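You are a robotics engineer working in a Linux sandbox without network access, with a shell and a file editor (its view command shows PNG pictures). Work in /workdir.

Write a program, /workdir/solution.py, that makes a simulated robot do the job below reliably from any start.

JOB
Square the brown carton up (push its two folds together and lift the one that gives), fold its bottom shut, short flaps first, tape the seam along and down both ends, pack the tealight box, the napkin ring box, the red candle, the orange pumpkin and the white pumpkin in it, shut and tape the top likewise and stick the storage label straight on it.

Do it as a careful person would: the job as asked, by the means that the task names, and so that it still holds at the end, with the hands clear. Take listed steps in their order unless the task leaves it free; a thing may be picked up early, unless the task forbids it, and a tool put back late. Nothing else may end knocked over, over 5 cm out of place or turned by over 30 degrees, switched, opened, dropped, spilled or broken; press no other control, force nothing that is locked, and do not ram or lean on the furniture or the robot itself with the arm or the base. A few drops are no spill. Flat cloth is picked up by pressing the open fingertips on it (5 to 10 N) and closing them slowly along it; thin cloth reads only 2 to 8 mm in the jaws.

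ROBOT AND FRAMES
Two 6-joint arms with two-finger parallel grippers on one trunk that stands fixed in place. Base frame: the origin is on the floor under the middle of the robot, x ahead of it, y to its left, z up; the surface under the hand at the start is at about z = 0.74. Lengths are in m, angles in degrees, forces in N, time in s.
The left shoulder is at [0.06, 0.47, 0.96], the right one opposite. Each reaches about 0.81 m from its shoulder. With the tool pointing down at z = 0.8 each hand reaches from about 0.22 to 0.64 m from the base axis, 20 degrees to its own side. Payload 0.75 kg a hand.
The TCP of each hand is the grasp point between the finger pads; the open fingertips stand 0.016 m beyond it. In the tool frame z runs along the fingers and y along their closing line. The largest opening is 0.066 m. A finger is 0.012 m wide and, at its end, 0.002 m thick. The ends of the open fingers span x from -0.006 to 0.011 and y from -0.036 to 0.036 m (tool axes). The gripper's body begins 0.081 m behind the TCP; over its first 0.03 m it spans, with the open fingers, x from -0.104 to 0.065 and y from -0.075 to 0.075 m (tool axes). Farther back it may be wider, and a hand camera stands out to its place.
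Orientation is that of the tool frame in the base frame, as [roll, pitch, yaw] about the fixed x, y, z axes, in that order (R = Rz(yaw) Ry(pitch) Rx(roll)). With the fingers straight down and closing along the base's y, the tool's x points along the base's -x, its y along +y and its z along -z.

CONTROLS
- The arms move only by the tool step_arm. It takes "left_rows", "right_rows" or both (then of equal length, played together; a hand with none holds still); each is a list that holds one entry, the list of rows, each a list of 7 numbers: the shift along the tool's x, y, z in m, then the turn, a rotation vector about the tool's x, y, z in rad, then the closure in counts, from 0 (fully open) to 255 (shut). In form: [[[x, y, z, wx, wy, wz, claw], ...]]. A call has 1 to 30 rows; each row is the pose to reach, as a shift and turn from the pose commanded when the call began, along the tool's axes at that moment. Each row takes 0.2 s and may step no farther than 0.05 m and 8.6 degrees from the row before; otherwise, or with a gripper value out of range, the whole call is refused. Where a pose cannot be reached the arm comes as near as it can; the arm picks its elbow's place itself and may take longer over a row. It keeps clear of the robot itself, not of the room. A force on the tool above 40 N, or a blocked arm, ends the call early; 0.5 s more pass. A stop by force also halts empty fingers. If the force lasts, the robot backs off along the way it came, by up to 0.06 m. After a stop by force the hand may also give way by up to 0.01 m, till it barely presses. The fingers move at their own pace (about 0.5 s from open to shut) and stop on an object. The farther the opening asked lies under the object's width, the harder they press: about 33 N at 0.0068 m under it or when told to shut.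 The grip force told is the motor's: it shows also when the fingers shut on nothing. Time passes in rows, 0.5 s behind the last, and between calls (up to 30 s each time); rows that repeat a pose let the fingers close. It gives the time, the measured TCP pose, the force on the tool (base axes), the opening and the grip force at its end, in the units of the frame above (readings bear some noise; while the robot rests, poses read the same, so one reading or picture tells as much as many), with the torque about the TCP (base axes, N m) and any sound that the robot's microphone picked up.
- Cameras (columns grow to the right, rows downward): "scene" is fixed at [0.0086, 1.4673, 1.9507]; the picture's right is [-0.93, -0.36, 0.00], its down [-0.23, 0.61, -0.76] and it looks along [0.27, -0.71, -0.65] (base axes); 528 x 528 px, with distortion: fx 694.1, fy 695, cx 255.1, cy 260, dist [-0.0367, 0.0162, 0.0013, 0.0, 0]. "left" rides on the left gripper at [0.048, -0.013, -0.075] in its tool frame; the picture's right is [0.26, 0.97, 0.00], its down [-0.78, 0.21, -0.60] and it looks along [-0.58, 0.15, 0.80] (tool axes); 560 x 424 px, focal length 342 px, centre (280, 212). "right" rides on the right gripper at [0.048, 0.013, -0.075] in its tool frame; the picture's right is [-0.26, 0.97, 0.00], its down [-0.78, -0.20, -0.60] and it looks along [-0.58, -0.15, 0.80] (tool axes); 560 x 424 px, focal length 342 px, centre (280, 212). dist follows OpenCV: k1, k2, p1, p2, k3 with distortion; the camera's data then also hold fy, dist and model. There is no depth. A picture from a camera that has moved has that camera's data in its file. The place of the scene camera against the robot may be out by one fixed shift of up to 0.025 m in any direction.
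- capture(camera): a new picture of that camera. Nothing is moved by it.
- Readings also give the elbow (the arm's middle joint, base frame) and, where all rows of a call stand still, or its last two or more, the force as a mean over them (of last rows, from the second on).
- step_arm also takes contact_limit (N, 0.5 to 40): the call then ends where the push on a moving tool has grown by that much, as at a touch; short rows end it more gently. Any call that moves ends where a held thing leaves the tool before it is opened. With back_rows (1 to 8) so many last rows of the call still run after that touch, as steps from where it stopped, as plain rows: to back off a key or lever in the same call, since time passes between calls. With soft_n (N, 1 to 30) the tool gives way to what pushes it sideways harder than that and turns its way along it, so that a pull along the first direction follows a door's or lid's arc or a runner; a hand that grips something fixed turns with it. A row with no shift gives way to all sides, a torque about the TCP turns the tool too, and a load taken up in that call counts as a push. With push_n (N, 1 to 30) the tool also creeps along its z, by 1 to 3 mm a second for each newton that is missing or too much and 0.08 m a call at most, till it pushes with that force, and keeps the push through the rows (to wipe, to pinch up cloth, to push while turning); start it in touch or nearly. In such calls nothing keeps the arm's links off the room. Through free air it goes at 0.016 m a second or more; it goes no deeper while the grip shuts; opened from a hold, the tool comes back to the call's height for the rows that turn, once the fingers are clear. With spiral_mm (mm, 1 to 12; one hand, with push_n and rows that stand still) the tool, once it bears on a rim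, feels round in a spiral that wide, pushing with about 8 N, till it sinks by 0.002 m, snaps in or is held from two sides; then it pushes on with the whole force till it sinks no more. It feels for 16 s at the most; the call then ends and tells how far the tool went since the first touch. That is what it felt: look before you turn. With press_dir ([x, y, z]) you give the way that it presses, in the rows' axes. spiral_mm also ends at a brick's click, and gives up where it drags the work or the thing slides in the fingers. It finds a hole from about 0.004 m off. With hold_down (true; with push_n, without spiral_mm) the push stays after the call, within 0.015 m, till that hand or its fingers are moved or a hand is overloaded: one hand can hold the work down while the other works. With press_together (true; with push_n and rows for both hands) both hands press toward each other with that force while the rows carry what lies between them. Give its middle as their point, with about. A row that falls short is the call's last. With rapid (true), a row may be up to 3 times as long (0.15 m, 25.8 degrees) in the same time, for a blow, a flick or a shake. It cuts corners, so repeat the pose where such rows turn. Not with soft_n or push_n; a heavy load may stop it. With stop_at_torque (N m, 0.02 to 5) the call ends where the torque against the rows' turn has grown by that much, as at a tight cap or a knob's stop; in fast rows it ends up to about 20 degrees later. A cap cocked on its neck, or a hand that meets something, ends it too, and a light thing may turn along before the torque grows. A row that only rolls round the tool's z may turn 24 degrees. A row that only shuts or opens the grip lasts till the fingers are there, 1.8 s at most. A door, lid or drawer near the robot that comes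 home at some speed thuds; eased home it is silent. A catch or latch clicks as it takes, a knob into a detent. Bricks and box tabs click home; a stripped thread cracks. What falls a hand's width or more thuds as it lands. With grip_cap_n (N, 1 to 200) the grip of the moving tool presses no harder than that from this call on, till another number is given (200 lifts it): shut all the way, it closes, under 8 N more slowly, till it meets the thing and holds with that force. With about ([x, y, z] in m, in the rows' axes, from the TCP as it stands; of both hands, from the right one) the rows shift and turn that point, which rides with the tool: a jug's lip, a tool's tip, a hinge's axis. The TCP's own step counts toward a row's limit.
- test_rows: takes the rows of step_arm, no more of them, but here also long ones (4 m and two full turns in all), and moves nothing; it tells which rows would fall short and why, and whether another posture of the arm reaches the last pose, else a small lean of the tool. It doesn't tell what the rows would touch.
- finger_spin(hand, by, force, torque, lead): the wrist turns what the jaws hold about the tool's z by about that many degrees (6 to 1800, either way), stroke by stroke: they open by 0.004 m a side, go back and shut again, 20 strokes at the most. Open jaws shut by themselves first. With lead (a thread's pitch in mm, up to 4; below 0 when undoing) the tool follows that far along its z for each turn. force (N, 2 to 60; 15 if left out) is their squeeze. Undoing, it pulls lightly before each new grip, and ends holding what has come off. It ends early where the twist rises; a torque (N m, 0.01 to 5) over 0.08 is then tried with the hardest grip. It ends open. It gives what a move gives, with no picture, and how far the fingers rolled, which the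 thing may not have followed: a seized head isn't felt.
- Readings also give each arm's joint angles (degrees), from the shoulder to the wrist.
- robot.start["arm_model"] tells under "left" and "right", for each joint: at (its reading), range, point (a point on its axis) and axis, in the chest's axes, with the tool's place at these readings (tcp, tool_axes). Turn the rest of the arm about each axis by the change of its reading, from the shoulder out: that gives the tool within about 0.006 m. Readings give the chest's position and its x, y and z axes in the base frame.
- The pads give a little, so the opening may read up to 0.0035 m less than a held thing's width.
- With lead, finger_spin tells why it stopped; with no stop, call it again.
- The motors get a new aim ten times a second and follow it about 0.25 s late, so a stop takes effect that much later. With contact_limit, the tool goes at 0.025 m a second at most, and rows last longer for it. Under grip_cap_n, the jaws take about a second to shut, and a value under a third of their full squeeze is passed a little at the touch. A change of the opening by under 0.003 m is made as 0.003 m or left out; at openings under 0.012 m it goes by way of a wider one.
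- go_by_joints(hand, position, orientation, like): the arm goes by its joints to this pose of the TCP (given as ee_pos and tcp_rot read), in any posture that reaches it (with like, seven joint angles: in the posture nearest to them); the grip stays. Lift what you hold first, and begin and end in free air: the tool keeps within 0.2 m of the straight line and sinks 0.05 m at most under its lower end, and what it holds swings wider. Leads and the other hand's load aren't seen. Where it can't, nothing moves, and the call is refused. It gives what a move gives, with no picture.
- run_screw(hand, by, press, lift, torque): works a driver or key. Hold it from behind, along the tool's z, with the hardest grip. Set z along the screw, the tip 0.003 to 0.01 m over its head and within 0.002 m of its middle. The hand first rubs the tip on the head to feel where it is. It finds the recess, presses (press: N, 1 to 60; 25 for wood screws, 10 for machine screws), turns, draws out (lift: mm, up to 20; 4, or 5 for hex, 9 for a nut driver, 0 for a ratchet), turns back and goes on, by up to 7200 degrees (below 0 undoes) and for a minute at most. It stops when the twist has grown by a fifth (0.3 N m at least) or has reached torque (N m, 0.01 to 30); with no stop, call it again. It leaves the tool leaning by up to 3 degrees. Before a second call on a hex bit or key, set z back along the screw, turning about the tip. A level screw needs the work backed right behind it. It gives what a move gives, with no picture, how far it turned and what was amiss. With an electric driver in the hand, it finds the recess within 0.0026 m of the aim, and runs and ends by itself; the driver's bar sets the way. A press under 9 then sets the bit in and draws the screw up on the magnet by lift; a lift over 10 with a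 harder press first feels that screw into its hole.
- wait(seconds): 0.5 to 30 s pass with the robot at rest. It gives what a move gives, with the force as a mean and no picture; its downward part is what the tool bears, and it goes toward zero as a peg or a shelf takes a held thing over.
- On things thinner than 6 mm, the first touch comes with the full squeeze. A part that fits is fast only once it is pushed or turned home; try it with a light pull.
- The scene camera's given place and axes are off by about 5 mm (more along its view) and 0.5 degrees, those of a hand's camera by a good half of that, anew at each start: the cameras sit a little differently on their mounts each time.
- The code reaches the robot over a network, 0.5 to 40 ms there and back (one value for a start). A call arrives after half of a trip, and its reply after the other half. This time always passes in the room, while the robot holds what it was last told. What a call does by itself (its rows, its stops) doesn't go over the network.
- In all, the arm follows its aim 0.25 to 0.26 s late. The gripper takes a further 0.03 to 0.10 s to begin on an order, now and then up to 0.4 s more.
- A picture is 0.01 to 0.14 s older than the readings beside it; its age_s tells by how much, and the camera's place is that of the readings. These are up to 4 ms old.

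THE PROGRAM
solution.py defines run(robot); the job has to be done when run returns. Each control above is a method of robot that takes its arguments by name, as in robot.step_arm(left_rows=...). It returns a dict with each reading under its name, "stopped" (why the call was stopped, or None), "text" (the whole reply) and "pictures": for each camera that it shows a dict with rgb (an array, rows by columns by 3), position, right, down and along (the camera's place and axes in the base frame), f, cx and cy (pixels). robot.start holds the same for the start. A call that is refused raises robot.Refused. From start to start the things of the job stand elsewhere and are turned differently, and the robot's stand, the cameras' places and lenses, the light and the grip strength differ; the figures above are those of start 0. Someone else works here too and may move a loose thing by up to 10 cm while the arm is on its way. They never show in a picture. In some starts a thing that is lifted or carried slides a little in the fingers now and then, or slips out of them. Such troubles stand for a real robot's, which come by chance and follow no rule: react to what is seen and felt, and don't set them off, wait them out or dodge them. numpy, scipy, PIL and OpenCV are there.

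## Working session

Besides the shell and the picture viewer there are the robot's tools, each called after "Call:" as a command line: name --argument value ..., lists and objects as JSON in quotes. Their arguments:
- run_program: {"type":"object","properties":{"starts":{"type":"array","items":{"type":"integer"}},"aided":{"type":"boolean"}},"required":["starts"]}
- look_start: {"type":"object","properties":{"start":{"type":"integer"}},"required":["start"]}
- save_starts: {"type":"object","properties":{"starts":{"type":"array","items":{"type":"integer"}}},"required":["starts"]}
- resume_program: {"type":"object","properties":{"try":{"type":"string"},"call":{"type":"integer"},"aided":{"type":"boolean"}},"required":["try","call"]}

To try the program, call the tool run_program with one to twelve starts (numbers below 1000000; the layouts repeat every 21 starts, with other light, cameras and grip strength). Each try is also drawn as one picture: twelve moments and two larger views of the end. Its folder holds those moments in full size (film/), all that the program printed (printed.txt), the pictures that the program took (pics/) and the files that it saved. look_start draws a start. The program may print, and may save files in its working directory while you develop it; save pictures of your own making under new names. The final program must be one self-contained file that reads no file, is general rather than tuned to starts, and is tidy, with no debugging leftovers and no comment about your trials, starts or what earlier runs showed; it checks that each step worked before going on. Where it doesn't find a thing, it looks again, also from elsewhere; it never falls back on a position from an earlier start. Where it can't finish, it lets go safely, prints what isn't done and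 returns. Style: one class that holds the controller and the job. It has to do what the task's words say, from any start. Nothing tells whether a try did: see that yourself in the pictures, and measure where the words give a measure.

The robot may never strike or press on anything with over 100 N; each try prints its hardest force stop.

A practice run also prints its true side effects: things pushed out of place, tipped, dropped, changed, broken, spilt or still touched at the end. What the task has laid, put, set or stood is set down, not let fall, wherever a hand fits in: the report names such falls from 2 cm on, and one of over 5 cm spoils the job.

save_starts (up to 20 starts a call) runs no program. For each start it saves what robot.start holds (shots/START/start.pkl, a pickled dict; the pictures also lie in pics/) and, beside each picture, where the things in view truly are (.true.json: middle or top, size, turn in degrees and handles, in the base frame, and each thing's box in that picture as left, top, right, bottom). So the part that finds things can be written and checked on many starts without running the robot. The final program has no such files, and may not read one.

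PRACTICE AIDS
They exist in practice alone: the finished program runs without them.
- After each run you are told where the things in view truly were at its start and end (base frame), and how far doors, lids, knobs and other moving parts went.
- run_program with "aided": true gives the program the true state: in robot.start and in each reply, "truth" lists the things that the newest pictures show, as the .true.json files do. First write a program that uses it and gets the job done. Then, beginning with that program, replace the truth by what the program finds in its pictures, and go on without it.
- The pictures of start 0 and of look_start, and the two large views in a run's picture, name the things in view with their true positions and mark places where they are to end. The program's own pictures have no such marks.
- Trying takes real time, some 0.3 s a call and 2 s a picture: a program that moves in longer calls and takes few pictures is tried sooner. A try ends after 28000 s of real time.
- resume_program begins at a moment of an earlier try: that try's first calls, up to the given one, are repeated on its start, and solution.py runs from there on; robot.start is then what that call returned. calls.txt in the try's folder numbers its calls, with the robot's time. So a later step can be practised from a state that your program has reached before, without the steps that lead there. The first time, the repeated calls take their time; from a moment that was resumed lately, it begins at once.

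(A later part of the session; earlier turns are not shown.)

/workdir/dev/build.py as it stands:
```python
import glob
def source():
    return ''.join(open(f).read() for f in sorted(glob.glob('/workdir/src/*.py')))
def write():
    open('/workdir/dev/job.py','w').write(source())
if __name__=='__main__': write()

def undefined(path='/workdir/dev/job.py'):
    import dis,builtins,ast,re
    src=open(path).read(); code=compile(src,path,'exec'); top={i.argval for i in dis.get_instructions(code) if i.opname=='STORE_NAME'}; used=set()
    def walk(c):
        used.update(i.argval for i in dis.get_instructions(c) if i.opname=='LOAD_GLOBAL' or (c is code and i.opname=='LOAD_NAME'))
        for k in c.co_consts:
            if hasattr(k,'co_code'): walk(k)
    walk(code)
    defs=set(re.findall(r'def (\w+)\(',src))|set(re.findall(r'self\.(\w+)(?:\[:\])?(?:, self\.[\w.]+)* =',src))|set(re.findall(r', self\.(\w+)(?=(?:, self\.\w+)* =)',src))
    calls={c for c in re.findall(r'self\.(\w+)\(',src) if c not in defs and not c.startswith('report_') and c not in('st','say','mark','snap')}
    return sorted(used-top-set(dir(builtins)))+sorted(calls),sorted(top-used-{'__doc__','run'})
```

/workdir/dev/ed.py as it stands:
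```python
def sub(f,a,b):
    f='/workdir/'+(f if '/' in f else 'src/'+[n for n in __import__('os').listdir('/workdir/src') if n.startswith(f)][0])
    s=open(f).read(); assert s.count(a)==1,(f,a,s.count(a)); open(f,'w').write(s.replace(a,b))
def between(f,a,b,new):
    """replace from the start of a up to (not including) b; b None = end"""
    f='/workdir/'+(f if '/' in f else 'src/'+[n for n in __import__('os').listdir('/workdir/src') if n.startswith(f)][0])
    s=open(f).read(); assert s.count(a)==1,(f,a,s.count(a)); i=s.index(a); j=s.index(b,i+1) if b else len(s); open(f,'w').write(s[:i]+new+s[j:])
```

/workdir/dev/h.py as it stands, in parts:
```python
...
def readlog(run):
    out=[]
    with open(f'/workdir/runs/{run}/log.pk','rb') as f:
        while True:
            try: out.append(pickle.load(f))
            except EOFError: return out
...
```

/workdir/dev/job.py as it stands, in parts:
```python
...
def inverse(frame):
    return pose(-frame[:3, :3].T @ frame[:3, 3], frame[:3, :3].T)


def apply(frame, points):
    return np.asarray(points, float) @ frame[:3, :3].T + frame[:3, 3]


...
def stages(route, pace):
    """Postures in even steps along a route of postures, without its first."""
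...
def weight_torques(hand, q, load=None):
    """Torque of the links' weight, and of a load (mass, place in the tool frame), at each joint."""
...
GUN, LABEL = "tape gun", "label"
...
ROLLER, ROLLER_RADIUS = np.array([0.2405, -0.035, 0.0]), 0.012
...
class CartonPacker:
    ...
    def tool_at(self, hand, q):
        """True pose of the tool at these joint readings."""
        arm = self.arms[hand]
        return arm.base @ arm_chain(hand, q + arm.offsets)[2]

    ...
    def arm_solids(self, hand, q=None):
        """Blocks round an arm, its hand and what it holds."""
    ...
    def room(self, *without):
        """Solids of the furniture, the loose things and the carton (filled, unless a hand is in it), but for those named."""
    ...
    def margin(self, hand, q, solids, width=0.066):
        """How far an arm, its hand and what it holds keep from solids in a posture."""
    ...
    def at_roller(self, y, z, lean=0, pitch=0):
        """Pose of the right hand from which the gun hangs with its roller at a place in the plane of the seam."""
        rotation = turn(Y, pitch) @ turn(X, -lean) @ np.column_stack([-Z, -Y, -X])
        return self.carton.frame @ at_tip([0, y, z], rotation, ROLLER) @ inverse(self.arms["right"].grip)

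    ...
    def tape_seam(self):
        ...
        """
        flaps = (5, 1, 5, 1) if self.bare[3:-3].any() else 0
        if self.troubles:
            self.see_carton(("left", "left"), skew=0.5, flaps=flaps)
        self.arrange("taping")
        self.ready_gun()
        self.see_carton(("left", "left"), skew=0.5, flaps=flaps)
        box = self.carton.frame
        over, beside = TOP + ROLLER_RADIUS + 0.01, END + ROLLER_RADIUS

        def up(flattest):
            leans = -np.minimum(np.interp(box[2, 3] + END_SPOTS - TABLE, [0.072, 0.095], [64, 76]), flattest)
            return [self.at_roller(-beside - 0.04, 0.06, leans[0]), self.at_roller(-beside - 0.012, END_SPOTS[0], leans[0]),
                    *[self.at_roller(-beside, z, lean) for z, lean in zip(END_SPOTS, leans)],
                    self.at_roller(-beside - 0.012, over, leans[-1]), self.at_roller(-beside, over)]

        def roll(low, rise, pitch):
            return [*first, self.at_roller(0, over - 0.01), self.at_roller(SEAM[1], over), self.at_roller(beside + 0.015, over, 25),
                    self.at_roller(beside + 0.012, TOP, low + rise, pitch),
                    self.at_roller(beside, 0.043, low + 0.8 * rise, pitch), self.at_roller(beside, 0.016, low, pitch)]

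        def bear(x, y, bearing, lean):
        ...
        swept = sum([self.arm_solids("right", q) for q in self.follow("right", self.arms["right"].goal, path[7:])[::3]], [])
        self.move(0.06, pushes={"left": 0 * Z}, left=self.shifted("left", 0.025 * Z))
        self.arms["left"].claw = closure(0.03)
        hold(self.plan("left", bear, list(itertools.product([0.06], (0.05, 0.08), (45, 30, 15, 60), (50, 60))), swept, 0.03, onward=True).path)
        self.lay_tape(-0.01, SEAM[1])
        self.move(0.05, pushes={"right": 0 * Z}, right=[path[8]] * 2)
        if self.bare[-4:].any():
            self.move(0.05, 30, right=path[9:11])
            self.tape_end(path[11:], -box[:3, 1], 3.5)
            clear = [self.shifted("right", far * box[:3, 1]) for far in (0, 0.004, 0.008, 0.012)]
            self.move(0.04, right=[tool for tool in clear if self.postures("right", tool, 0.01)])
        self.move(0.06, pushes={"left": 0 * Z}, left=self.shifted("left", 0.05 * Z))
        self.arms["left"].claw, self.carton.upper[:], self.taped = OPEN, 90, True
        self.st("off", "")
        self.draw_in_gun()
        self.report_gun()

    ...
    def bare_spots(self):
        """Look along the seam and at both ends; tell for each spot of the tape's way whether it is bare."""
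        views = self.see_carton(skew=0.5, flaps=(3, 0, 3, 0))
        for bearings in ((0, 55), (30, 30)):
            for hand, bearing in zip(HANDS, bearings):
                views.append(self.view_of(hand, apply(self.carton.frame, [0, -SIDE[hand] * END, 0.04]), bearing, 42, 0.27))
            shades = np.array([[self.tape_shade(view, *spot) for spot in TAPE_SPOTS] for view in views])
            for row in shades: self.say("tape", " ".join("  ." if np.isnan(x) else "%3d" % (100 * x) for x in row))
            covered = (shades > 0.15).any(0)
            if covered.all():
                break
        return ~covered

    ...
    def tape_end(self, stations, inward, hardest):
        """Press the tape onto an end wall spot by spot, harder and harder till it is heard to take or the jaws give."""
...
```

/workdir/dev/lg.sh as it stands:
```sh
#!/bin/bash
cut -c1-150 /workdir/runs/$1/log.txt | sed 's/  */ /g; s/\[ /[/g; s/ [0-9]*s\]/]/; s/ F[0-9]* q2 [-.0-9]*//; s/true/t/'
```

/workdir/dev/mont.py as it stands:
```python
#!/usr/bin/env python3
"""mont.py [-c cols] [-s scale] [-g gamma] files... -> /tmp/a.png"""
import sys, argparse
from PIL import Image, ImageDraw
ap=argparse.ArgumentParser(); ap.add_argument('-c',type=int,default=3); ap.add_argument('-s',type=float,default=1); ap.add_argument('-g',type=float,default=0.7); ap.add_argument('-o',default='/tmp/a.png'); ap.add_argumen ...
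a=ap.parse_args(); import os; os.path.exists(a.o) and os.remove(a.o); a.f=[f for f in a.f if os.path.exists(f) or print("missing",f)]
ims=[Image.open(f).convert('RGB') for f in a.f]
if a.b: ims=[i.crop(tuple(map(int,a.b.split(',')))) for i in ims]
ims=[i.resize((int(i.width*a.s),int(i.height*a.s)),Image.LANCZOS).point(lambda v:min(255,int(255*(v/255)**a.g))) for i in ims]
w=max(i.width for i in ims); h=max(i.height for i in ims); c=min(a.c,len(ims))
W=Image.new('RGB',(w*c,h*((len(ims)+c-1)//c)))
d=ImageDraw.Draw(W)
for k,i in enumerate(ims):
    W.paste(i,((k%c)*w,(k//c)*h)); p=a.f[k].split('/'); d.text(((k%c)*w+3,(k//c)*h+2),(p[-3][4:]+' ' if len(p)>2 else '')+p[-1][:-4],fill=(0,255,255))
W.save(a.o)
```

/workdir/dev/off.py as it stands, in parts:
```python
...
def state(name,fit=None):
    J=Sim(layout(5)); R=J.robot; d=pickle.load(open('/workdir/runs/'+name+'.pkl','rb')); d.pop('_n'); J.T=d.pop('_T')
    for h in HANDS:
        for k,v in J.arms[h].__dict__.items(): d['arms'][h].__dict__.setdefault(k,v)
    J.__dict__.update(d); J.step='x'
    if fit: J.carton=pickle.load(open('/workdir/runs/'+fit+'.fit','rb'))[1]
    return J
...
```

```bash
cd /workdir && cat src/90_job.py src/35_things.py
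```

```text
    # ---------------------------------------------------------------- the job

    def take_stock(self, views=None):
        """Calibrate the arms and find everything on the table."""
        views = views or self.survey()
        self.balance_colours(views)
        self.table_edge = self.find_table_edge(views)
        carton, quality = self.fit_carton(views, lying_carton(self.spot_flat_carton(views), 2), 0.004, 1, 0, 0)
        self.report_carton(carton, quality, [])
        self.carton, self.things = carton, {}
        for name in [name for name in (GUN, LABEL, *ITEMS) if not self.recognise(name, views)]:
            self.locate("left" if name in ITEMS else "right", name)
        self.fixtures.append(block(self.things[LABEL], [-0.034, -0.061, -0.075], [0.086, 0.061, 0]))

    def seal(self):
        """Tape the seam, put the gun back and check the tape."""
        if self.gun_out and not self.arms["right"].holds:
            self.tidy_gun()
        if not self.taped:
            self.tape_seam()
        if self.gun_out:
            self.return_gun()
        self.check_tape()

    def back_off(self, hand):
        """Draw a hand away from whatever it is close to."""
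        arm = self.arms[hand]
        solids = self.room() + self.arm_solids(OTHER[hand])
        for _ in range(3):
            if self.margin(hand, arm.goal, solids, arm.width) > 0.02:
                return
            ways = [-self.goal(hand)[:3, 2], *[unit(way) for way in itertools.product((0, -1, 1), (0, -1, 1), (1, 0)) if any(way)]]
            chains = [self.follow(hand, arm.goal, [self.shifted(hand, far * way) for far in np.linspace(0.008, 0.048, 6)]) for way in ways]
            self.play({hand: max(filter(None, chains), default=[arm.goal],
                                 key=lambda chain: sum(self.margin(hand, q, solids, arm.width) for q in chain))})

    def recover(self):
        """After a trouble: stop pushing, note what has left the hands, and bring them to rest."""
        self.relax()
        self.pause(3)
        for hand, arm in self.arms.items():
            if arm.holds and arm.width < HELD_WIDTH.get(arm.holds, ITEM_WIDTH)[0]:
                self.release(hand)
            elif not arm.holds and arm.claw == SHUT:
                self.claw(3, 200, **{hand: closure(0.03)})
        for hand in HANDS:
            self.back_off(hand)
        self.rest("left")
        self.draw_in_gun()
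        self.rest("right")

    def attempt(self, step, *details):
        """Do a step, beginning it anew after a trouble; tell whether it got done."""
        self.berth = 0.0
        for self.troubles in range(TRIES):
            try:
                if self.troubles:
                    self.recover()
                step(*details)
                return True
            except (Unfinished, self.robot.Refused) as trouble:
                self.complain(trouble)
        return False

    def complain(self, trouble):
        print(f"Trouble: {trouble}.")

    def let_go(self):
        """Set down what the hands still hold, and bring them to rest."""
        self.recover()
        if self.arms["right"].holds == GUN:
            self.return_gun()
        for hand, arm in self.arms.items():
            if arm.holds:
                self.set_down(hand)
        self.rest(*HANDS)

    def work(self):
        def shut(end):
            return [(f"fold the {end}'s short flaps", self.fold_short_flaps), (f"fold the {end}'s long flaps", self.fold_long_flaps),
                    (f"tape the {end} and put the gun back", self.seal)]

        steps = [("find the things", self.take_stock), ("clear the way", self.clear_way), ("square the carton up", self.square_up),
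                 ("stand it bottom up", self.stand_up), *shut("bottom"), ("lay it down", self.lay_down), ("set it upright", self.set_upright),
                 *[(f"pack the {name}", self.pack, name) for name in ITEMS], *shut("top"), ("lay the label on", self.lay_label),
                 ("press the label on", self.smooth_label), ("bring the hands clear", self.rest, *HANDS)]
        while steps and self.attempt(*steps[0][1:]):
            steps.pop(0)
        if steps:
            self.attempt(self.let_go)
            print("Not done: " + "; ".join(step[0] for step in steps) + ".")
        else:
            print("The carton is packed, taped and labelled.")


def run(robot):
    CartonPacker(robot).work()

    # ---------------------------------------------------------------- taking things

    def resting(self, name, frame):
        """Where a thing comes to rest under a frame: on the table, or on the carton's floor."""
        frame = pose([*frame[:2, 3], TABLE + REST_HEIGHT[name]], aim(Z, np.copysign(1, frame[2, 2]) * frame[:3, 1]))
        return pose(FLOOR * self.inside(frame) * Z) @ frame

    def recognise(self, name, views, near=None, within=0.13):
        """Note where a thing lies, if the views show it clearly."""
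        fits = []
        for lie in GUN_LIES if name == GUN and self.gun_out else [pose(REST_HEIGHT[name] * Z)]:
            frame, match = self.spot(name, views, lie, near, within)
            frame = pose(FLOOR * self.inside(frame) * Z) @ frame
            if lie[2, 2] < 1:
                frame = self.fit_thing(name, views, frame, (*(0.011 - 0.01 * np.abs(lie[2, :3])), 0.06, 0.12, 0.12))[0]
            frame, quality = self.fit_thing(name, views, frame)
            self.report_thing(name, frame, match, quality)
            if match > LEAST_MATCH.get(name, 0.4) and quality > (0.35 if self.inside(frame) or self.gun_out else 0.25):
                fits.append((match ** 2 * quality, frame))
        if fits:
            self.things[name] = max(fits, key=lambda fit: fit[0])[1]
        return bool(fits)

    def locate(self, hand, name):
        """Look for a thing where it was last seen, then from other sides, then all over the table."""
        last, views = self.things.get(name), []
        for where in ((0, 62, 0.3), (35, 55, 0.38), (-35, 55, 0.38)) if last is not None else ():
            views.append(self.view_of(hand, apply(last, 0.085 * X * (name == GUN)), *where))
            if self.recognise(name, views, last):
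                return
        for side in (hand, OTHER[hand]):
            self.rest(OTHER[side])
            views += [self.view_of(side, np.array([x, -SIDE[side] * y, TABLE]), 0, 62, 0.4) for x, y in SEARCH_SPOTS]
            self.rest(side)
            if self.recognise(name, views):
                return
        raise Unfinished(f"the {name} is not to be seen")

    def come_to(self, hand, name, approach):
        """Find a thing and approach it, again if it has moved meanwhile; gives the plan that approach() made."""
        quality = 0
        for _ in range(4):
            if quality < GOOD_FIT:
                self.locate(hand, name)
            plan = approach()
            self.settle(hand)
            view, last = self.look(hand), self.things[name]
            frame, quality = self.fit_thing(name, [view], last)
            ray = (frame - view.frame)[:3, 3]
            frame[:3, 3] += ray * (last - frame)[2, 3] / ray[2]
            self.report_thing(name, frame, 0, quality)
            if quality > 0.18 and gap(frame, last)[0] < 0.008:
                return plan
            self.things[name] = frame
        raise Unfinished(f"the {name} does not stay where it is seen")

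    def grasp(self, hand, name, force, widest=None):
        """Shut a hand on a thing."""
        arm, widths = self.arms[hand], HELD_WIDTH.get(name, ITEM_WIDTH)
        self.claw(6, force, **{hand: SHUT})
        self.say("grasp", name, arm.width, self.reply[f"{hand}_finger_force"])
        if not widths[0] < arm.width < (widest or widths[1]):
            self.claw(**{hand: OPEN})
            raise Unfinished(f"the fingers miss the {name}")
        arm.holds, arm.grip = name, inverse(self.tool(hand)) @ self.things.pop(name)

    def release(self, hand, width=0.066):
        """Open a hand, and note where what it held now lies."""
        arm = self.arms[hand]
        self.things[arm.holds] = self.resting(arm.holds, self.tool(hand) @ arm.grip)
        arm.holds, arm.load, arm.point = None, None, TIP * Z
        self.claw(3, 200, **{hand: closure(width)})

    def set_down(self, hand):
        """Lay what a hand holds on a free part of the table."""
        arm = self.arms[hand]

        def lower(x, y, yaw):
            place = pose([x, -SIDE[hand] * y, TABLE + 0.023], turn(Z, yaw) @ turn(Y, 55 * (arm.holds == LABEL)))
            return [pose(height * Z) @ place @ inverse(arm.grip) for height in (0.1, 0.03 * (arm.holds == LABEL))]

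        spots = itertools.product((0.45, 0.37, 0.53), (0.35, 0.45, 0.25, 0.15), range(0, 360, 45))
        path = self.begin(hand, lower, list(spots), self.room("table")).path
        self.move(0.06, **{hand: path[1]})
        self.release(hand)
        self.move(**{hand: path[0]})
```

```bash
cd /workdir/dev && python3 - <<'E'
from ed import *
sub('50','''                    self.at_roller(beside, 0.043, low + 0.8 * rise, pitch), self.at_roller(beside, 0.016, low, pitch)]
''','''                    self.at_roller(beside, 0.043, low + 0.8 * rise, pitch), *[self.at_roller(beside, z, low, pitch) for z in lowest]]
''')
sub('50','''        over, beside = TOP + ROLLER_RADIUS + 0.01, END + ROLLER_RADIUS
''','''        over, beside = TOP + ROLLER_RADIUS + 0.01, END + ROLLER_RADIUS
        lowest = [0.016] if self.weak_grip and self.packed and not self.passes else [0.018, 0.006]
''')
sub('50','''            self.tape_end(path[11:], -box[:3, 1], 3.5)
''','''            self.tape_end(path[11:13], -box[:3, 1], 3.5)
            self.tape_end(path[13:], -box[:3, 1], 2.5)
''')
sub('50','''            covered = (shades > 0.15).any(0)
''','''            faces = np.split(np.nan_to_num(shades).max(0), (3, -3))
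            covered = np.concatenate([face > max(0.15, 0.4 * face.max()) for face in faces])
''')
E
sh lg.sh 101_start21 | grep -B7 -A5 -E "TROUBLE (2|4)" | cut -c1-170; echo; sh lg.sh 101_start37 | sed -n 214,245p | cut -c1-150; grep -h "tuck" ../runs/101_*/log.txt ../runs/098_*/log.txt | awk '{print $(NF-4),$(NF-3),$(NF-2),$(NF-1),$NF}' | tr '\n' ';'
```

```text
[455] 0.0 [0 107 68] t [0 107 70] sw [0 0] w21.7 rip
[455] rips [-10. 14. 29. 46. 69. 86. 107.]
[460] 2.0 [-2 137 40] t [-3 136 44] sw [1 0] w21.7 rip
[463] 2.0 [-3 137 17] t [-2 137 20] sw [1 0] w21.7 rip
[466] off btf=1.5 rw=88.0 C(313 -95 881 y-52 t90)
[467] tuck 92.3524 53.3658 26.7224 64 11.0296
[468] !! step_arm stopped in row 18 (right hand): the force on the tool passed its limit at 40 N (the readings are from after the stop); the commanded
[470] TROUBLE 2 seal a move fell short: stopped in row 18 (right hand): the force on the tool passed its limit at 40 N (the readings are from aft
[472] MARK trouble2
[477] tuck 76.2 60.5 26.4 64 11.0138
[480] plan right lay [68, 0, 3] 2
[485] [39 -357 -106] t [38 -357 -105] sw [0 0] w21.7 ripsnap
[492] see tape gun m1.52 q0.58 [-2. -5. 3.] y-0
--
[1017] 0.5 [0 104 68] t [1 103 70] sw [1 -1] w21.7 
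[1018] 0.5 [-1 109 68] t [1 108 70] sw [1 -1] w21.7 rip
[1018] rips [-10. 9. 31. 50. 68. 86. 109.]
[1024] 2.0 [-3 139 12] t [-2 138 12] sw [1 -1] w21.7 rip
[1027] off btf=90.2 ftf=90.3 ltf=90.0 lw=88.0 rtf=90.0 
[1028] tuck 87.6727 57.546 32.9558 64 11.0187
[1029] !! step_arm stopped in row 18 (right hand): the force on the tool passed its limit at 40 N (the readings are from after the stop); the commande
[1031] TROUBLE 4 seal2 a move fell short: stopped in row 18 (right hand): the force on the tool passed its limit at 40 N (the readings are from 
[1033] MARK trouble4
[1038] tuck 65.649 61.5655 30.5563 64 10.9991
[1041] plan right lay [68, 0, 3] 2
[1044] [38 -368 -24] t [35 -370 -24] sw [1 0] w21.7 ripsnap
[1051] see tape gun m1.65 q0.67 [-1. -6. 4.] y0

[504] 2.0 [-5 140 34] t [-6 137 36] sw [0 -1] w21.7 rip
[507] 2.0 [-5 139 17] t [-3 137 19] sw [1 -1] w21.7 
[508] 2.5 [-5 139 16] t [-5 137 16] sw [0 -2] w21.7 
[509] 3.0 [-5 138 15] t [-4 138 14] sw [1 -2] w21.7 rip
[512] off btf=1.7 lw=89.2 C(293 -2 881 y-47 t90)
[513] tuck 96.1953 67.904 37.8259 60 11.1016
[514] !! step_arm stopped in row 29 (right hand): the arm was blocked (forearm on something outside); the commanded pose is now the measured one ['the
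[515] !! go_by_joints None ['the right forearm leant on something, up to 10 N', 'hardest press of base, trunk or arm so far: 44 N']
[516] !! go_by_joints None ['hardest press of base, trunk or arm so far: 44 N']
[516] TROUBLE 2 seal a move fell short: stopped in row 29 (right hand): the arm was blocked (forearm on something outside); the commanded pose is
[518] !! wait None ['hardest press of base, trunk or arm so far: 44 N']
[518] MARK trouble2
[519] !! go_by_joints None ['hardest press of base, trunk or arm so far: 44 N']
[520] !! go_by_joints None ['hardest press of base, trunk or arm so far: 44 N']
[521] !! wait None ['hardest press of base, trunk or arm so far: 44 N']
[522] !! step_arm None ['hardest press of base, trunk or arm so far: 44 N']
[523] !! step_arm None ['hardest press of base, trunk or arm so far: 44 N']
[523] tuck 37.4947 63.6691 7.4947 64 10.994
[524] !! step_arm stopped in row 25 (right hand): the force on the tool passed its limit at 40 N (the readings are from after the stop); the commanded
[525] !! go_by_joints None ['hardest press of base, trunk or arm so far: 44 N']
[526] !! go_by_joints None ['hardest press of base, trunk or arm so far: 44 N']
[526] TROUBLE 3 seal a move fell short: stopped in row 25 (right hand): the force on the tool passed its limit at 40 N (the readings are from aft
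[528] !! wait None ['hardest press of base, trunk or arm so far: 44 N']
[528] MARK trouble3
[529] !! go_by_joints None ['hardest press of base, trunk or arm so far: 44 N']
[530] !! go_by_joints None ['hardest press of base, trunk or arm so far: 44 N']
[531] !! wait None ['hardest press of base, trunk or arm so far: 44 N']
[532] !! step_arm None ['hardest press of base, trunk or arm so far: 44 N']
[533] !! step_arm None ['hardest press of base, trunk or arm so far: 44 N']
[534] !! step_arm None ['hardest press of base, trunk or arm so far: 44 N']
[535] !! step_arm None ['hardest press of base, trunk or arm so far: 44 N']
[535] plan right lay [68, 0, 7] 29
91.8359 53.1166 26.5011 64 11.0293;92.3524 53.3658 26.7224 64 11.0296;76.2 60.5 26.4 64 11.0138;92.2115 52.3706 62.2115 20 11.0199;87.6727 57.546 32.9558 64 11.0187;65.649 61.5655 30.5563 64 10.9991;87.4397 46.684 57.4397 20 10.95;88.1242 52.0814 58.1242 20 10.987;94.4324 53.7333 27.6139 64 11.0308;89.6096 59.397 25.547 64 11.0281;94.5796 52.2803 64.5796 20 10.9858;90.4299 58.5571 34.5314 64 11.0199;98.1342 48.9607 68.1342 20 10.95;93.2024 53.6114 63.2024 64 10.994;97.0481 53.9293 28.7349 64 11.0323;84.9903 58.0538 31.4231 64 11.0176;84.9505 58.9679 31.4003 64 11.0176;92.6541 49.1565 62.6541 20 10.95;94.353 55.7058 27.5799 64 11.0308;97.566 67.2304 19.3046 64 11.0423;96.1953 67.904 37.8259 60 11.1016;37.4947 63.6691 7.4947 64 10.994;95.2591 64.4995 37.2909 64 11.022;94.2503 50.9334 64.2503 20 10.95;94.6943 57.4326 27.7261 64 11.031;94.469 55.4348 27.6296 64 11.0308;83.0768 63.0306 0.0 76 11.0591;93.7932 47.5292 63.7932 20 10.95;94.4434 52.5207 64.4434 20 11.0094;95.2165 54.6531 27.9499 64 11.0313;90.4869 55.0123 60.4869 64 10.994;90.5277 54.5319 25.9405 64 11.0286;87.8159 56.9222 33.0377 64 11.0188;94.379 55.7217 27.591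 64 11.0308;89.9855 59.423 34.2774 64 11.0197;98.5905 63.4074 39.1946 64 11.0234;94.6604 51.6054 64.6604 20 10.95;86.3676 46.4075 56.3676 20 10.95;93.6335 50.84 63.6335 20 10.95;91.2809 60.6459 26.2632 64 11.029;93.9863 52.0576 63.9863 20 10.9599;94.6767 55.3582 27.7186 64 11.031;89.9613 56.563 34.2636 64 11.0197;90.1757 57.4862 34.3861 64 11.0198;94.6954 52.6982 64.6954 20 11.0208;91.9617 50.2552 61.9617 20 10.95;87.9456 56.7179 33.1118 64 11.0188;88.0705 55.7706 58.0705 64 10.994;
```

```bash
cd /workdir/dev && cat off.py | head -60; grep -n "^ *46[5-9] \|^ *51[1-4] " ../runs/101_start21/calls.txt | cut -c1-200 | head -5; ls ../runs/101_start21 ../runs/101_start21/v | head -40 | tr '\n' ' '
```

```text
"""offline copy of a checkpoint, on the kinematic fake robot"""
import sys; sys.path.insert(0,'/workdir/dev')
from sim import *
def state(name,fit=None):
    J=Sim(layout(5)); R=J.robot; d=pickle.load(open('/workdir/runs/'+name+'.pkl','rb')); d.pop('_n'); J.T=d.pop('_T')
    for h in HANDS:
        for k,v in J.arms[h].__dict__.items(): d['arms'][h].__dict__.setdefault(k,v)
    J.__dict__.update(d); J.step='x'
    if fit: J.carton=pickle.load(open('/workdir/runs/'+fit+'.fit','rb'))[1]
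    return J
def view(run,n): return pickle.load(open(glob.glob(f'/workdir/runs/{run}/v/{n:04d}_*.pkl')[0],'rb'))
465:465 768.2 s step_arm
466:466 769.7 s step_arm
467:467 773.3 s step_arm
468:468 777.7 s step_arm
469:469 778.4 s go_by_joints
../runs/101_start21: calls.txt clear_way.pkl film film.png fold_long_flaps.pkl fold_long_flaps2.pkl fold_short_flaps.pkl fold_short_flaps2.pkl lay_down.pkl lay_label.pkl log.pk log.txt pack_napkin.pkl pack_orange.pkl pack_red.pkl pack_tealight.pkl pack_white.pkl pics printed.txt rest.pkl seal.pkl seal2.pkl set_upright.pkl smooth_label.pkl solution.py square_up.pkl stand_up.pkl take_stock.pkl trouble1.pkl trouble2.pkl trouble3.pkl trouble4.pkl v  ../runs/101_start21/v: 0005_left.jpg 0005_left.pkl 0006_right.jpg 0006_right.pkl 
```

```bash
cd /workdir/dev && cat h.py
```

```text
import sys, os, pickle, time
sys.path.insert(0,'/workdir/dev')
from job import *
np.set_printoptions(precision=4,suppress=True,linewidth=200)
DRY=[]
class Proxy:
    def __init__(s,r): s.r=r; s.n=0; s.start=r.start; s.Refused=r.Refused; s.T={}; s.fresh=set(); s.up(r.start)
    def up(s,x):
        s.fresh=set()
        for t in x.get('truth',[]) or []:
            n=t['name'].replace('brown carton ',''); s.T[n]=t; s.fresh.add(n)
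    def __getattr__(s,k):
        f=getattr(s.r,k)
        def g(**a):
            x=f(**a); s.n+=1; s.up(x)
            extra=[l for l in x['text'].split('\n') if not l.startswith(('time:','left_','right_','chest','taken','stops so far','stopped in','heard: rip')) and 'joints allow' not in l]
            if x.get('stopped') or extra: [print(f'[{s.n}] !! {k}',x.get('stopped'),extra,file=f,flush=True) for f in (open('log.txt','a'),)]
            return x
        return g
class Dev(CartonPacker):
    def __init__(self,robot,state=None):
        if state is None: super().__init__(Proxy(robot))
        else:
            d=pickle.load(open(state if state[0]=='/' else '/workdir/runs/'+state+'.pkl','rb')); n=d.pop('_n'); T=d.pop('_T')
            self.__dict__.update(d); self.robot=Proxy(robot); self.robot.n=n; self.robot.T={**T,**self.robot.T}; self.heard=''
            fresh=CartonPacker(robot) if 'left_joint angles' in robot.start else None
            for h in HANDS:
                for k,v in fresh.arms[h].__dict__.items(): self.arms[h].__dict__.setdefault(k,v)
            for k,v in fresh.__dict__.items(): self.__dict__.setdefault(k,v)
            if 'time' in robot.start: print('resumed',n,self.reply['time'],robot.start['time'])
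        os.makedirs('v',exist_ok=True)
    def say(self,*a): print(f'[{self.robot.n} {self.reply["time"]:.0f}s]',*[round(float(x),4) if isinstance(x,(float,np.floating)) else x for x in a],flush=True,file=open('log.txt','a'))
    def note(self,reply):
        super().note(reply)
        with open('log.pk','ab') as f: pickle.dump({h:(self.robot.n,reply['time'],a.sent,a.read,a.goal,a.push,np.array(reply[h+'_force']),np.array(reply[h+'_moment']),a.width) for h,a in self.arms.items()},f)
        return reply
    def mark(self,name):
        self.note(self.robot.wait(seconds=0.5))
        d={k:v for k,v in self.__dict__.items() if k!='robot'}; d['_n']=self.robot.n; d['_T']=self.robot.T
        pickle.dump(d,open(name+'.pkl','wb')); self.say('MARK',name)
    def look(self,hand,tag=''):
        v=super().look(hand); v.truth={k:self.robot.T[k] for k in self.robot.fresh}; v.tools={h:self.tool(h) for h in HANDS}; v.n=self.robot.n
        pickle.dump(v,open(f'v/{self.robot.n:04d}_{hand}{tag}.pkl','wb')); cv2.imwrite(f'v/{self.robot.n:04d}_{hand}{tag}.jpg',v.rgb[...,::-1])
        return v
    def report_carton(self,c,q,views):
        T=self.robot.T; e=''
        if 'left wall' in T and 'right wall' in T:
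            B=true_box(self,0); e='err %s y%.1f'%(((c.frame-B)[:3,3]*1e3).round(),(np.degrees(np.arctan2(-c.frame[0,1],c.frame[1,1])-np.arctan2(B[1,0],B[0,0]))+90)%180-90)
        self.say('carton q%.2f'%q,e,'skew %.1f'%c.skew,c.upper.round()); self.st('',''); pickle.dump((self.carton,c,[v.n for v in views]),open(f'v/{self.robot.n:04d}.fit','wb'))
        for v in views: cv2.imwrite(f'v/{v.n:04d}_fit.jpg',draw(v,carton_solids(c)))
    def report_thing(self,name,frame,match,q):
        t=self.robot.T.get({GUN:'red tape gun',LABEL:'storage label'}.get(name,name)); e=''
        if t: e=((frame[:3,3]-np.array(t['handles'][0] if name==GUN else t['centre']))*1e3).round(),'y%.0f'%((np.degrees(np.arctan2(frame[1,0],frame[0,0]))-t['yaw']+45)%90-45)
        self.say('see',name,'m%.2f q%.2f'%(match,q),*e)
    def report_gun(self,frame=None,q=0,views=(),tag=''):
        arm=self.arms['right']; G=self.tool('right')@arm.grip; g=self.robot.T.get('red tape gun'); B=self.carton.frame
        if frame is not None:
            D=inverse(G)@frame; self.say('gun fit q%.2f'%q,(D[:3,3]*1e3).round(),np.degrees(rotvec(D[:3,:3])).round(1)); G=frame
            for v in views:
                im=np.ascontiguousarray(v.rgb[...,::-1]); im[~v.clear]//=2
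                for _,p in SHAPES[GUN]+[(0,lathe([(.012,-.025),(.012,.025)],ROLLER[:2]))]: cv2.polylines(im,[cv2.convexHull(project(v,apply(G,p))[0].round().astype(np.int32))],True,(255,255,0))
                cv2.imwrite(f'v/{v.n:04d}_fit.jpg',im)
        e=''
        if g:
            hd=np.array(g['handles'][0]); d=G[:3,:3].T@(np.array(g['centre'])-hd); T=self.robot.T
            sw=np.cross(unit([.0934,.017,0]),unit(d)); ro=hd+G[:3,:3]@cv2.Rodrigues(sw)[0]@[.2345,-.035,0]
            e='true',(apply(inverse(true_box(self,0)),ro)*1e3).round().astype(int),'sw',np.degrees(sw[1:]).round().astype(int)
        self.say(tag,(apply(inverse(B)@G,ROLLER)*1e3).round().astype(int),*e,'w%.1f F%d q2 %.1f'%(arm.width*1e3,np.linalg.norm(arm.force),np.degrees(arm.asked-arm.read)[1]),self.heard.replace('heard: ',''))
    def report_dangle(self):
        g=self.robot.T.get('red tape gun'); arm=self.arms['right']; hd=np.array(g['handles'][0]); d=np.array(g['centre'])-hd
        self.say('dangle','' if 'red tape gun' in self.robot.fresh else 'old',((hd-self.tip('right'))*1e3).round().astype(int),'slope %.0f hd %.0f foot %.3f'%(np.degrees(np.arcsin(-unit(d)[2])),np.degrees(np.arctan2(d[1],d[0])),g['foot_top_z'][0]),'e',((self.tool('right')-self.goal('right'))[:3,3]*1e3).round().astype(int),'w%.1f'%(arm.width*1e3),arm.force.round())
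    def report_label(self,tag,q=0,frame=None,views=()):
        if not views: self.snap()
        t=self.robot.T.get('storage label'); arm=self.arms['right']; e=''
        if t:
            F=self.tool('right')@arm.grip if arm.holds and tag!='laid' else self.carton.frame@pose(.058*Z,turn(Z,90))
            e=(apply(inverse(F),t['centre'])*1e3).round(),'tilt',t['tilt'],'y%.0f'%((t['yaw']-np.degrees(np.arctan2(F[1,1],F[0,1]))+45)%90-45)
        if frame is not None: D=inverse(F)@frame if t else frame; e=(*e,'fit',(D[:3,3]*1e3).round(),np.degrees(rotvec(D[:3,:3])).round(1))
        for v in views:
            im=np.ascontiguousarray(v.rgb[...,::-1]); cv2.polylines(im,[cv2.convexHull(project(v,apply(frame,SHAPES[LABEL][0][1]))[0].round().astype(np.int32))],True,(255,0,0)); cv2.imwrite(f'v/{v.n:04d}_fit.jpg',im)
        self.say('label',tag,'q%.2f'%q,*e)
    def attempt(self,step,*d):
        self.stepname=step.__name__+''.join('_'+x.split()[0] for x in d[:1] if x not in HANDS)
        while os.path.exists(self.stepname+'.pkl'): self.stepname+='2'
        self.say('STEP',self.stepname)
        if step.__name__=='let_go' and not getattr(self,'LETGO',0): return
        ok=super().attempt(step,*d)
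        if ok: self.done=getattr(self,'done',0)+1; self.mark(self.stepname)
        return ok
    def complain(self,t):
        import traceback
        self.nt=getattr(self,'nt',0)+1; self.say('TROUBLE',self.nt,self.stepname,str(t)[:130],'@',' '.join(f'{f.name}:{f.lineno}' for f in traceback.extract_tb(t.__traceback__)[1:]))
        self.snap('_trouble'); self.mark(f'trouble{self.nt}')
    def go_on(self,most=99):
        """work() without the steps already done"""
        A,k=self.attempt,[0]; d0=getattr(self,'done',0)
        def att(*a):
            k[0]+=1
            return True if k[0]<=d0 or k[0]>d0+most else A(*a)
        type(self).attempt,old=(lambda s,*a:att(*a)),type(self).attempt
        self.work()
    def plan(self,hand,path_of,options=((),),*a,**k): return super().plan(hand,path_of,getattr(self,'FORCE',{}).get(path_of.__name__,options),*a,**k)
    def snap(self,tag=''):
        p=self.robot.capture(camera='scene')['pictures']['scene']; cv2.imwrite(f'v/{self.robot.n:04d}_scene{tag}.jpg',p['rgb'][...,::-1])
    def st(self,tag='',hands='lr'):
        T=self.robot.T; F=self.robot.fresh
        a=' '.join(''.join(w[0] for w in n.split())+f'={T[n]["now"]:.1f}' for n in sorted(F) if 'now' in T[n] and abs(T[n]['now'])>0.6 and not('bottom' in n and abs(T[n]['now']-90)<.6) and n!='back wall' and not(n=='left wall' and 'right wall' in F))
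        c=T['brown carton'] if 'brown carton' in F else None
        self.say(tag,a,'C(%d %d %d y%d t%d)'%(*np.round(np.array(c['centre'])*1e3),c['yaw'],c['tilt']) if c else '',*['|%s e%d,%d,%d F%.1f,%.1f,%.0f w%.1f'%(h[0],*np.round((self.tool(h)-self.goal(h))[:3,3]*1e3),*self.felt(h),self.arms[h].width*1e3) for h in HANDS if h[0] in hands])

def readlog(run):
    out=[]
    with open(f'/workdir/runs/{run}/log.pk','rb') as f:
        while True:
            try: out.append(pickle.load(f))
            except EOFError: return out
def true_box(J,off=(-0.001,0.005,0)):
    T=J.robot.T; l,r=np.array(T['left wall']['centre']),np.array(T['right wall']['centre']); d=l-r
    return pose((l+r)/2+off,turn(Z,np.degrees(np.arctan2(-d[0],d[1]))))

def draw(v,solids):
    im=np.ascontiguousarray(v.rgb[...,::-1]); im[~v.clear]//=2
    P=np.vstack([apply(f,corners(-h,h)) for f,h in solids]); l,t=along_lines(P,np.vstack([BLOCK_EDGES+k for k in range(0,len(P),8)]),.006)
    S=P[l[:,0]]*(1-t)+P[l[:,1]]*t
    for c,r in project(v,S[~hidden(v.frame[:3,3],S,solids)])[0].round().astype(int):
        if 0<=c<560 and 0<=r<424: im[r,c]=(255,255,0)
    return im

def trace(J,chunk=3,stop=None):
    """split every move into short calls and log the carton after each"""
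    P=CartonPacker.play
    def play(s,tracks,pushes=None,*a,**k):
        n=max(map(len,tracks.values()))
        if pushes or n>16: P(s,tracks,pushes,*a,**k); s.st('t')
        else:
            for i in range(0,n,chunk): P(s,{h:t[min(i,len(t)-1):i+chunk] for h,t in tracks.items()},None,*a,**k); s.st('t')
        if stop and stop(s): raise SystemExit
    Dev.play=play
```

```bash
cd /workdir/dev && python3 build.py >/dev/null; cat > x_t.py <<'E'
from off import *
for run,tr,n,free,bend in (('101_start21','trouble2',467,26.7,64),('101_start21','trouble4',1028,33,64),('101_start37','trouble2',513,37.8,60),('101_start37','trouble3',523,7.5,64)):
    J=state(run+'/'+tr); L={r['right'][0]:r['right'] for r in readlog(run)}
    q0=L[n][4]; q1=L[n+1][3]; print(run,np.degrees(q0).round(),'->',np.degrees(q1).round(),'F',L[n+1][6],'label',J.things[LABEL][:3,3].round(2))
    bearing,reach,_,*wrist=np.degrees(q0)
    def tucked(bearing, reach, bend): return np.radians([bearing, reach, bend, 85, -102, np.clip(reach + bend - 258, -168, -120)])
    S=stages([q0,np.radians([bearing, reach, 20, *wrist]), tucked(bearing - 30, reach, 20), tucked(free, reach, 20),tucked(free, reach, bend), tucked(free, 15, bend + 45)],.5)
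    print(' '.join('%d:%d'%(k+1,1e3*J.margin('right',q,J.room()+J.arm_solids('left'),.022)) for k,q in enumerate(S) if J.margin('right',q,J.room()+J.arm_solids('left'),.022)<.05))
    for k in (14,16,17,18,24,27,28): print(k+1,np.degrees(S[k]).round(),apply(J.tool_at('right',S[k])@J.arms['right'].grip,ROLLER).round(2),weight_torques('right',S[k],J.arms['right'].load).round(1))
E
python3 x_t.py; python3 mont.py -c 2 -s 1 ../runs/101_start21/v/047*_scene_trouble.jpg ../runs/101_start37/v/0517_scene_trouble.jpg
```

```text
101_start21 [  92.   53.   66.   77.  -58. -151.] -> [  76.   60.   19.   82.  -82. -158.] F [-2.1 -8.3 -5.3] label [ 0.71 -0.26  0.82]
1:17 2:33
15 [  79.   53.   20.   80.  -78. -159.] [ 0.39 -0.04  1.1 ] [ 0.  11.7  4.9  1.7 -0.5  0.2]
17 [  74.   53.   20.   82.  -85. -162.] [ 0.41 -0.09  1.09] [ 0.  11.5  4.7  1.7 -0.5  0.2]
18 [  72.   53.   20.   82.  -88. -163.] [ 0.41 -0.12  1.09] [ 0.  11.4  4.6  1.7 -0.5  0.2]
19 [  69.   53.   20.   83.  -92. -164.] [ 0.41 -0.14  1.08] [ 0.  11.3  4.5  1.7 -0.5  0.2]
25 [  52.   53.   20.   85. -102. -168.] [ 0.44 -0.27  1.07] [ 0.  11.   4.2  1.6 -0.5  0.2]
28 [  41.   53.   20.   85. -102. -168.] [ 0.47 -0.34  1.07] [ 0.  11.   4.2  1.6 -0.5  0.2]
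29 [  37.   53.   20.   85. -102. -168.] [ 0.48 -0.37  1.07] [ 0.  11.   4.2  1.6 -0.5  0.2]
101_start21 [  88.   58.   52.  100.  -50. -150.] -> [  65.   62.   26.   90.  -88. -158.] F [ 1.5  5.1 -2.9] label [ 0.71 -0.26  0.82]
1:16 2:37 34:42 35:29 36:33 37:38 38:44
15 [  68.   58.   20.   90.  -84. -162.] [ 0.44 -0.1   1.03] [ 0.  11.9  4.9  1.7 -0.4  0.2]
17 [  64.   58.   20.   88.  -91. -164.] [ 0.44 -0.16  1.03] [ 0.  11.7  4.6  1.7 -0.4  0.2]
18 [  62.   58.   20.   87.  -95. -165.] [ 0.43 -0.18  1.03] [ 0.  11.6  4.5  1.7 -0.4  0.2]
19 [  60.   58.   20.   86.  -98. -167.] [ 0.43 -0.2   1.04] [ 0.  11.5  4.4  1.6 -0.4  0.2]
25 [  40.   58.   20.   85. -102. -168.] [ 0.47 -0.34  1.04] [ 0.  11.4  4.3  1.6 -0.4  0.2]
28 [  33.   58.   25.   85. -102. -164.] [ 0.49 -0.4   1.02] [ 0.  11.4  4.4  1.6 -0.3  0.2]
29 [  33.   58.   31.   85. -102. -160.] [ 0.49 -0.4   1.  ] [ 0.  11.5  4.4  1.7 -0.1  0.2]
101_start37 [  96.   68.   27.   86.  -55. -155.] -> [  37.   63.   41.   85. -102. -144.] F [-4.3 -3.   1.6] label [ 0.66 -0.18  0.82]
1:7 2:15 3:-1 4:-1 5:-1 6:0 7:2 8:4 9:6 10:8 11:10 12:18 13:18 14:18 15:18 16:19 17:38 18:38 19:38 20:40 27:42 28:24 29:8 30:16 31:19 32:29 33:28 34:33 35:42
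15 [  63.   68.   20.   85. -102. -168.] [ 0.41 -0.2   0.97] [ 0.  11.9  4.4  1.7 -0.1  0.2]
17 [  56.   68.   20.   85. -102. -168.] [ 0.44 -0.24  0.97] [ 0.  11.9  4.4  1.7 -0.1  0.2]
18 [  52.   68.   20.   85. -102. -168.] [ 0.46 -0.27  0.97] [ 0.  11.9  4.4  1.7 -0.1  0.2]
19 [  48.   68.   20.   85. -102. -168.] [ 0.47 -0.29  0.97] [ 0.  11.9  4.4  1.7 -0.1  0.2]
25 [  38.   68.   33.   85. -102. -155.] [ 0.5  -0.38  0.91] [ 0.  11.8  4.4  1.6  0.3  0.2]
28 [  38.   68.   47.   85. -102. -143.] [ 0.49 -0.39  0.85] [ 0.  11.5  4.1  1.5  0.7  0.2]
29 [  38.   68.   51.   85. -102. -139.] [ 0.48 -0.4   0.83] [ 0.  11.4  3.9  1.5  0.8  0.2]
101_start37 [  37.   64.   41.   85. -102. -144.] -> [   7.   68.   67.   85. -102. -129.] F [-4.7  0.6 -1.7] label [ 0.66 -0.18  0.82]

15 [   7.   64.   30.   85. -102. -160.] [ 0.49 -0.61  0.96] [ 0.  11.7  4.4  1.7  0.   0.2]
17 [   7.   64.   40.   85. -102. -151.] [ 0.48 -0.61  0.92] [ 0.  11.7  4.3  1.6  0.3  0.2]
18 [   7.   64.   44.   85. -102. -147.] [ 0.48 -0.62  0.9 ] [ 0.  11.6  4.2  1.6  0.5  0.2]
19 [   7.   64.   49.   85. -102. -143.] [ 0.47 -0.62  0.88] [ 0.  11.4  4.1  1.5  0.6  0.2]
25 [   7.   57.   70.   85. -102. -131.] [ 0.43 -0.63  0.86] [ 0.  10.6  3.6  1.3  1.   0.2]
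28 [   7.   50.   77.   85. -102. -131.] [ 0.41 -0.64  0.9 ] [ 0.  10.2  3.6  1.4  1.   0.2]
29 [   7.   47.   79.   85. -102. -132.] [ 0.41 -0.64  0.91] [ 0.  10.1  3.6  1.4  1.   0.2]
```

View /tmp/a.png

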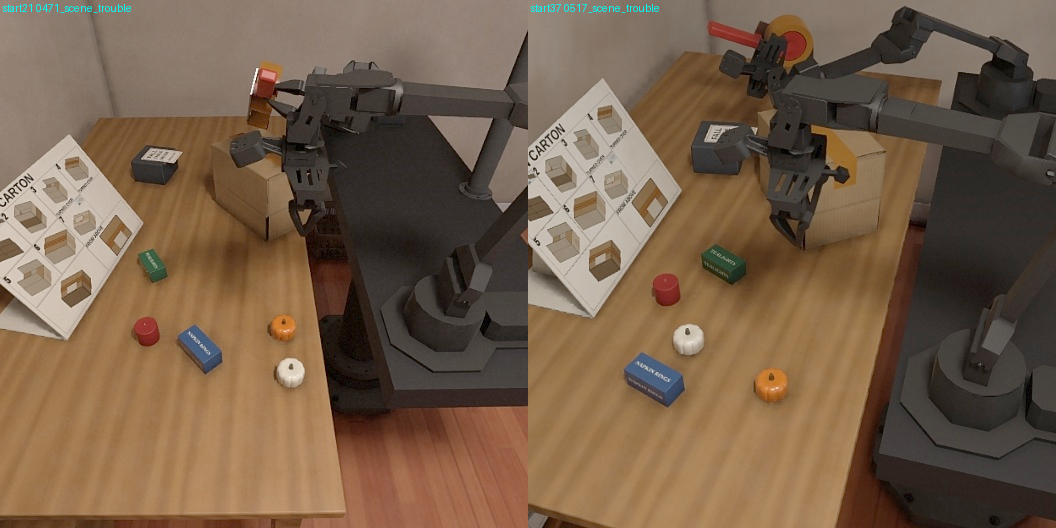

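```bash
cd /workdir/dev && cat > x_t.py <<'E'
from off import *
import re
load=(GUN_MASS,apply(inverse(GUN_GRIP),GUN_MIDDLE))
for d in sorted(glob.glob('/workdir/runs/101_*')+glob.glob('/workdir/runs/098_*')):
    run=d.split('/')[-1]; L={r['right'][0]:r['right'] for r in readlog(run)}
    for l in open(d+'/log.txt'):
        if '] tuck' in l:
            n=int(l[1:].split()[0]); q0=L[n][4]; q=q0.copy(); q[2]=max(np.radians(20),np.pi/2-q[1])
            print(run[:3],run[9:],'q2 %.0f/%.0f T%.1f max%.1f'%(np.degrees(q0[1]),np.degrees(L[n][3][1]),weight_torques('right',q0,load)[1],weight_torques('right',q,load)[1]),*['| %s>%s T%.1f'%(np.degrees(L[k][4][1:3]).round().astype(int),np.degrees(L[k][3][1:3]).round().astype(int),weight_torques('right',L[k][3],load)[1]) for k in (n+1,)])
E
python3 x_t.py | sed 's/  */ /g' | awk '{printf "%s%s",$0,(NR%2?"   ;  ":"\n")}'
```

```text
098 0 q2 55/55 T12.2 max12.6 | [55 25]>[56 25] T11.3   ;  098 0 q2 57/57 T12.5 max13.0 | [57 36]>[57 37] T11.4
098 1 q2 56/56 T12.2 max12.5 | [56 25]>[56 27] T11.3   ;  098 1 q2 59/60 T12.6 max12.9 | [59 44]>[62 44] T11.5
098 16 q2 63/63 T12.9 max13.0 | [63 49]>[66 49] T11.4   ;  098 18 q2 52/52 T11.8 max12.4 | [37 37]>[37 37] T9.9
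098 2 q2 46/46 T11.6 max12.3 | [41 28]>[40 29] T10.0   ;  098 3 q2 51/51 T11.8 max12.3 | [39 35]>[39 35] T10.0
098 3 q2 61/61 T12.6 max12.9 | [61 30]>[61 31] T11.6   ;  098 4 q2 52/52 T12.0 max12.4 | [36 40]>[36 39] T9.8
098 4 q2 55/55 T12.2 max12.5 | [55 25]>[59 16] T11.3   ;  098 4 q2 57/57 T12.4 max12.9 | [57 36]>[58 33] T11.5
098 4 q2 57/58 T12.5 max13.0 | [57 36]>[59 35] T11.5   ;  098 5 q2 53/53 T12.1 max12.5 | [38 37]>[38 39] T10.0
098 6 q2 50/51 T11.8 max12.3 | [37 37]>[37 36] T9.9   ;  098 6 q2 57/57 T12.5 max12.9 | [57 36]>[59 37] T11.5
098 6 q2 56/56 T12.4 max12.9 | [56 64]>[58 64] T10.9   ;  101 21 q2 53/54 T11.9 max12.6 | [53 20]>[57 16] T11.2
101 21 q2 53/54 T12.0 max12.6 | [53 20]>[60 19] T12.1   ;  101 21 q2 60/61 T12.1 max12.2 | [51 73]>[52 73] T10.4
101 21 q2 52/52 T11.9 max12.6 | [40 35]>[40 36] T10.1   ;  101 21 q2 58/57 T12.6 max13.0 | [58 36]>[62 26] T12.1
101 21 q2 62/62 T12.1 max12.1 | [46 79]>[46 80] T10.0   ;  101 23 q2 47/47 T11.6 max12.2 | [39 31]>[39 31] T9.9
101 23 q2 52/52 T11.9 max12.5 | [40 35]>[40 34] T10.1   ;  101 25 q2 54/54 T12.1 max12.4 | [54 25]>[56 25] T11.3
101 25 q2 59/60 T12.6 max12.9 | [59 35]>[61 34] T11.6   ;  101 26 q2 52/53 T12.1 max12.5 | [38 37]>[38 37] T10.0
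101 26 q2 59/59 T12.6 max13.0 | [59 40]>[59 39] T11.5   ;  101 29 q2 49/49 T11.7 max12.2 | [37 36]>[37 36] T9.8
101 29 q2 54/54 T12.2 max12.7 | [54 64]>[55 65] T10.8   ;  101 34 q2 54/54 T11.9 max12.4 | [54 20]>[56 19] T11.2
101 34 q2 58/59 T12.8 max13.2 | [58 35]>[59 34] T11.5   ;  101 34 q2 59/58 T12.9 max13.2 | [59 35]>[61 36] T11.6
101 35 q2 49/50 T11.7 max12.3 | [37 36]>[36 38] T9.8   ;  101 35 q2 56/56 T12.1 max12.6 | [56 20]>[57 20] T11.3
101 37 q2 67/66 T13.0 max13.0 | [67 38]>[70 37] T11.7   ;  101 37 q2 68/68 T13.2 max13.2 | [68 56]>[63 41] T11.6
101 37 q2 64/64 T11.6 max11.8 | [45 81]>[68 67] T10.6   ;  101 37 q2 64/65 T13.0 max13.2 | [64 44]>[66 45] T11.5
101 39 q2 51/51 T11.8 max12.3 | [35 40]>[35 39] T9.7   ;  101 39 q2 57/58 T12.2 max12.7 | [57 25]>[58 28] T11.5
101 39 q2 55/55 T12.0 max12.6 | [55 20]>[56 22] T11.3   ;  101 39 q2 63/63 T13.1 max13.4 | [63 20]>[63 25] T11.7
101 40 q2 48/48 T11.7 max12.2 | [36 36]>[36 36] T9.7   ;  101 40 q2 53/53 T11.9 max12.5 | [40 35]>[40 35] T10.1
101 40 q2 55/55 T12.0 max12.5 | [55 20]>[56 17] T11.2   ;  101 40 q2 55/55 T12.3 max12.8 | [53 66]>[53 66] T10.7
```

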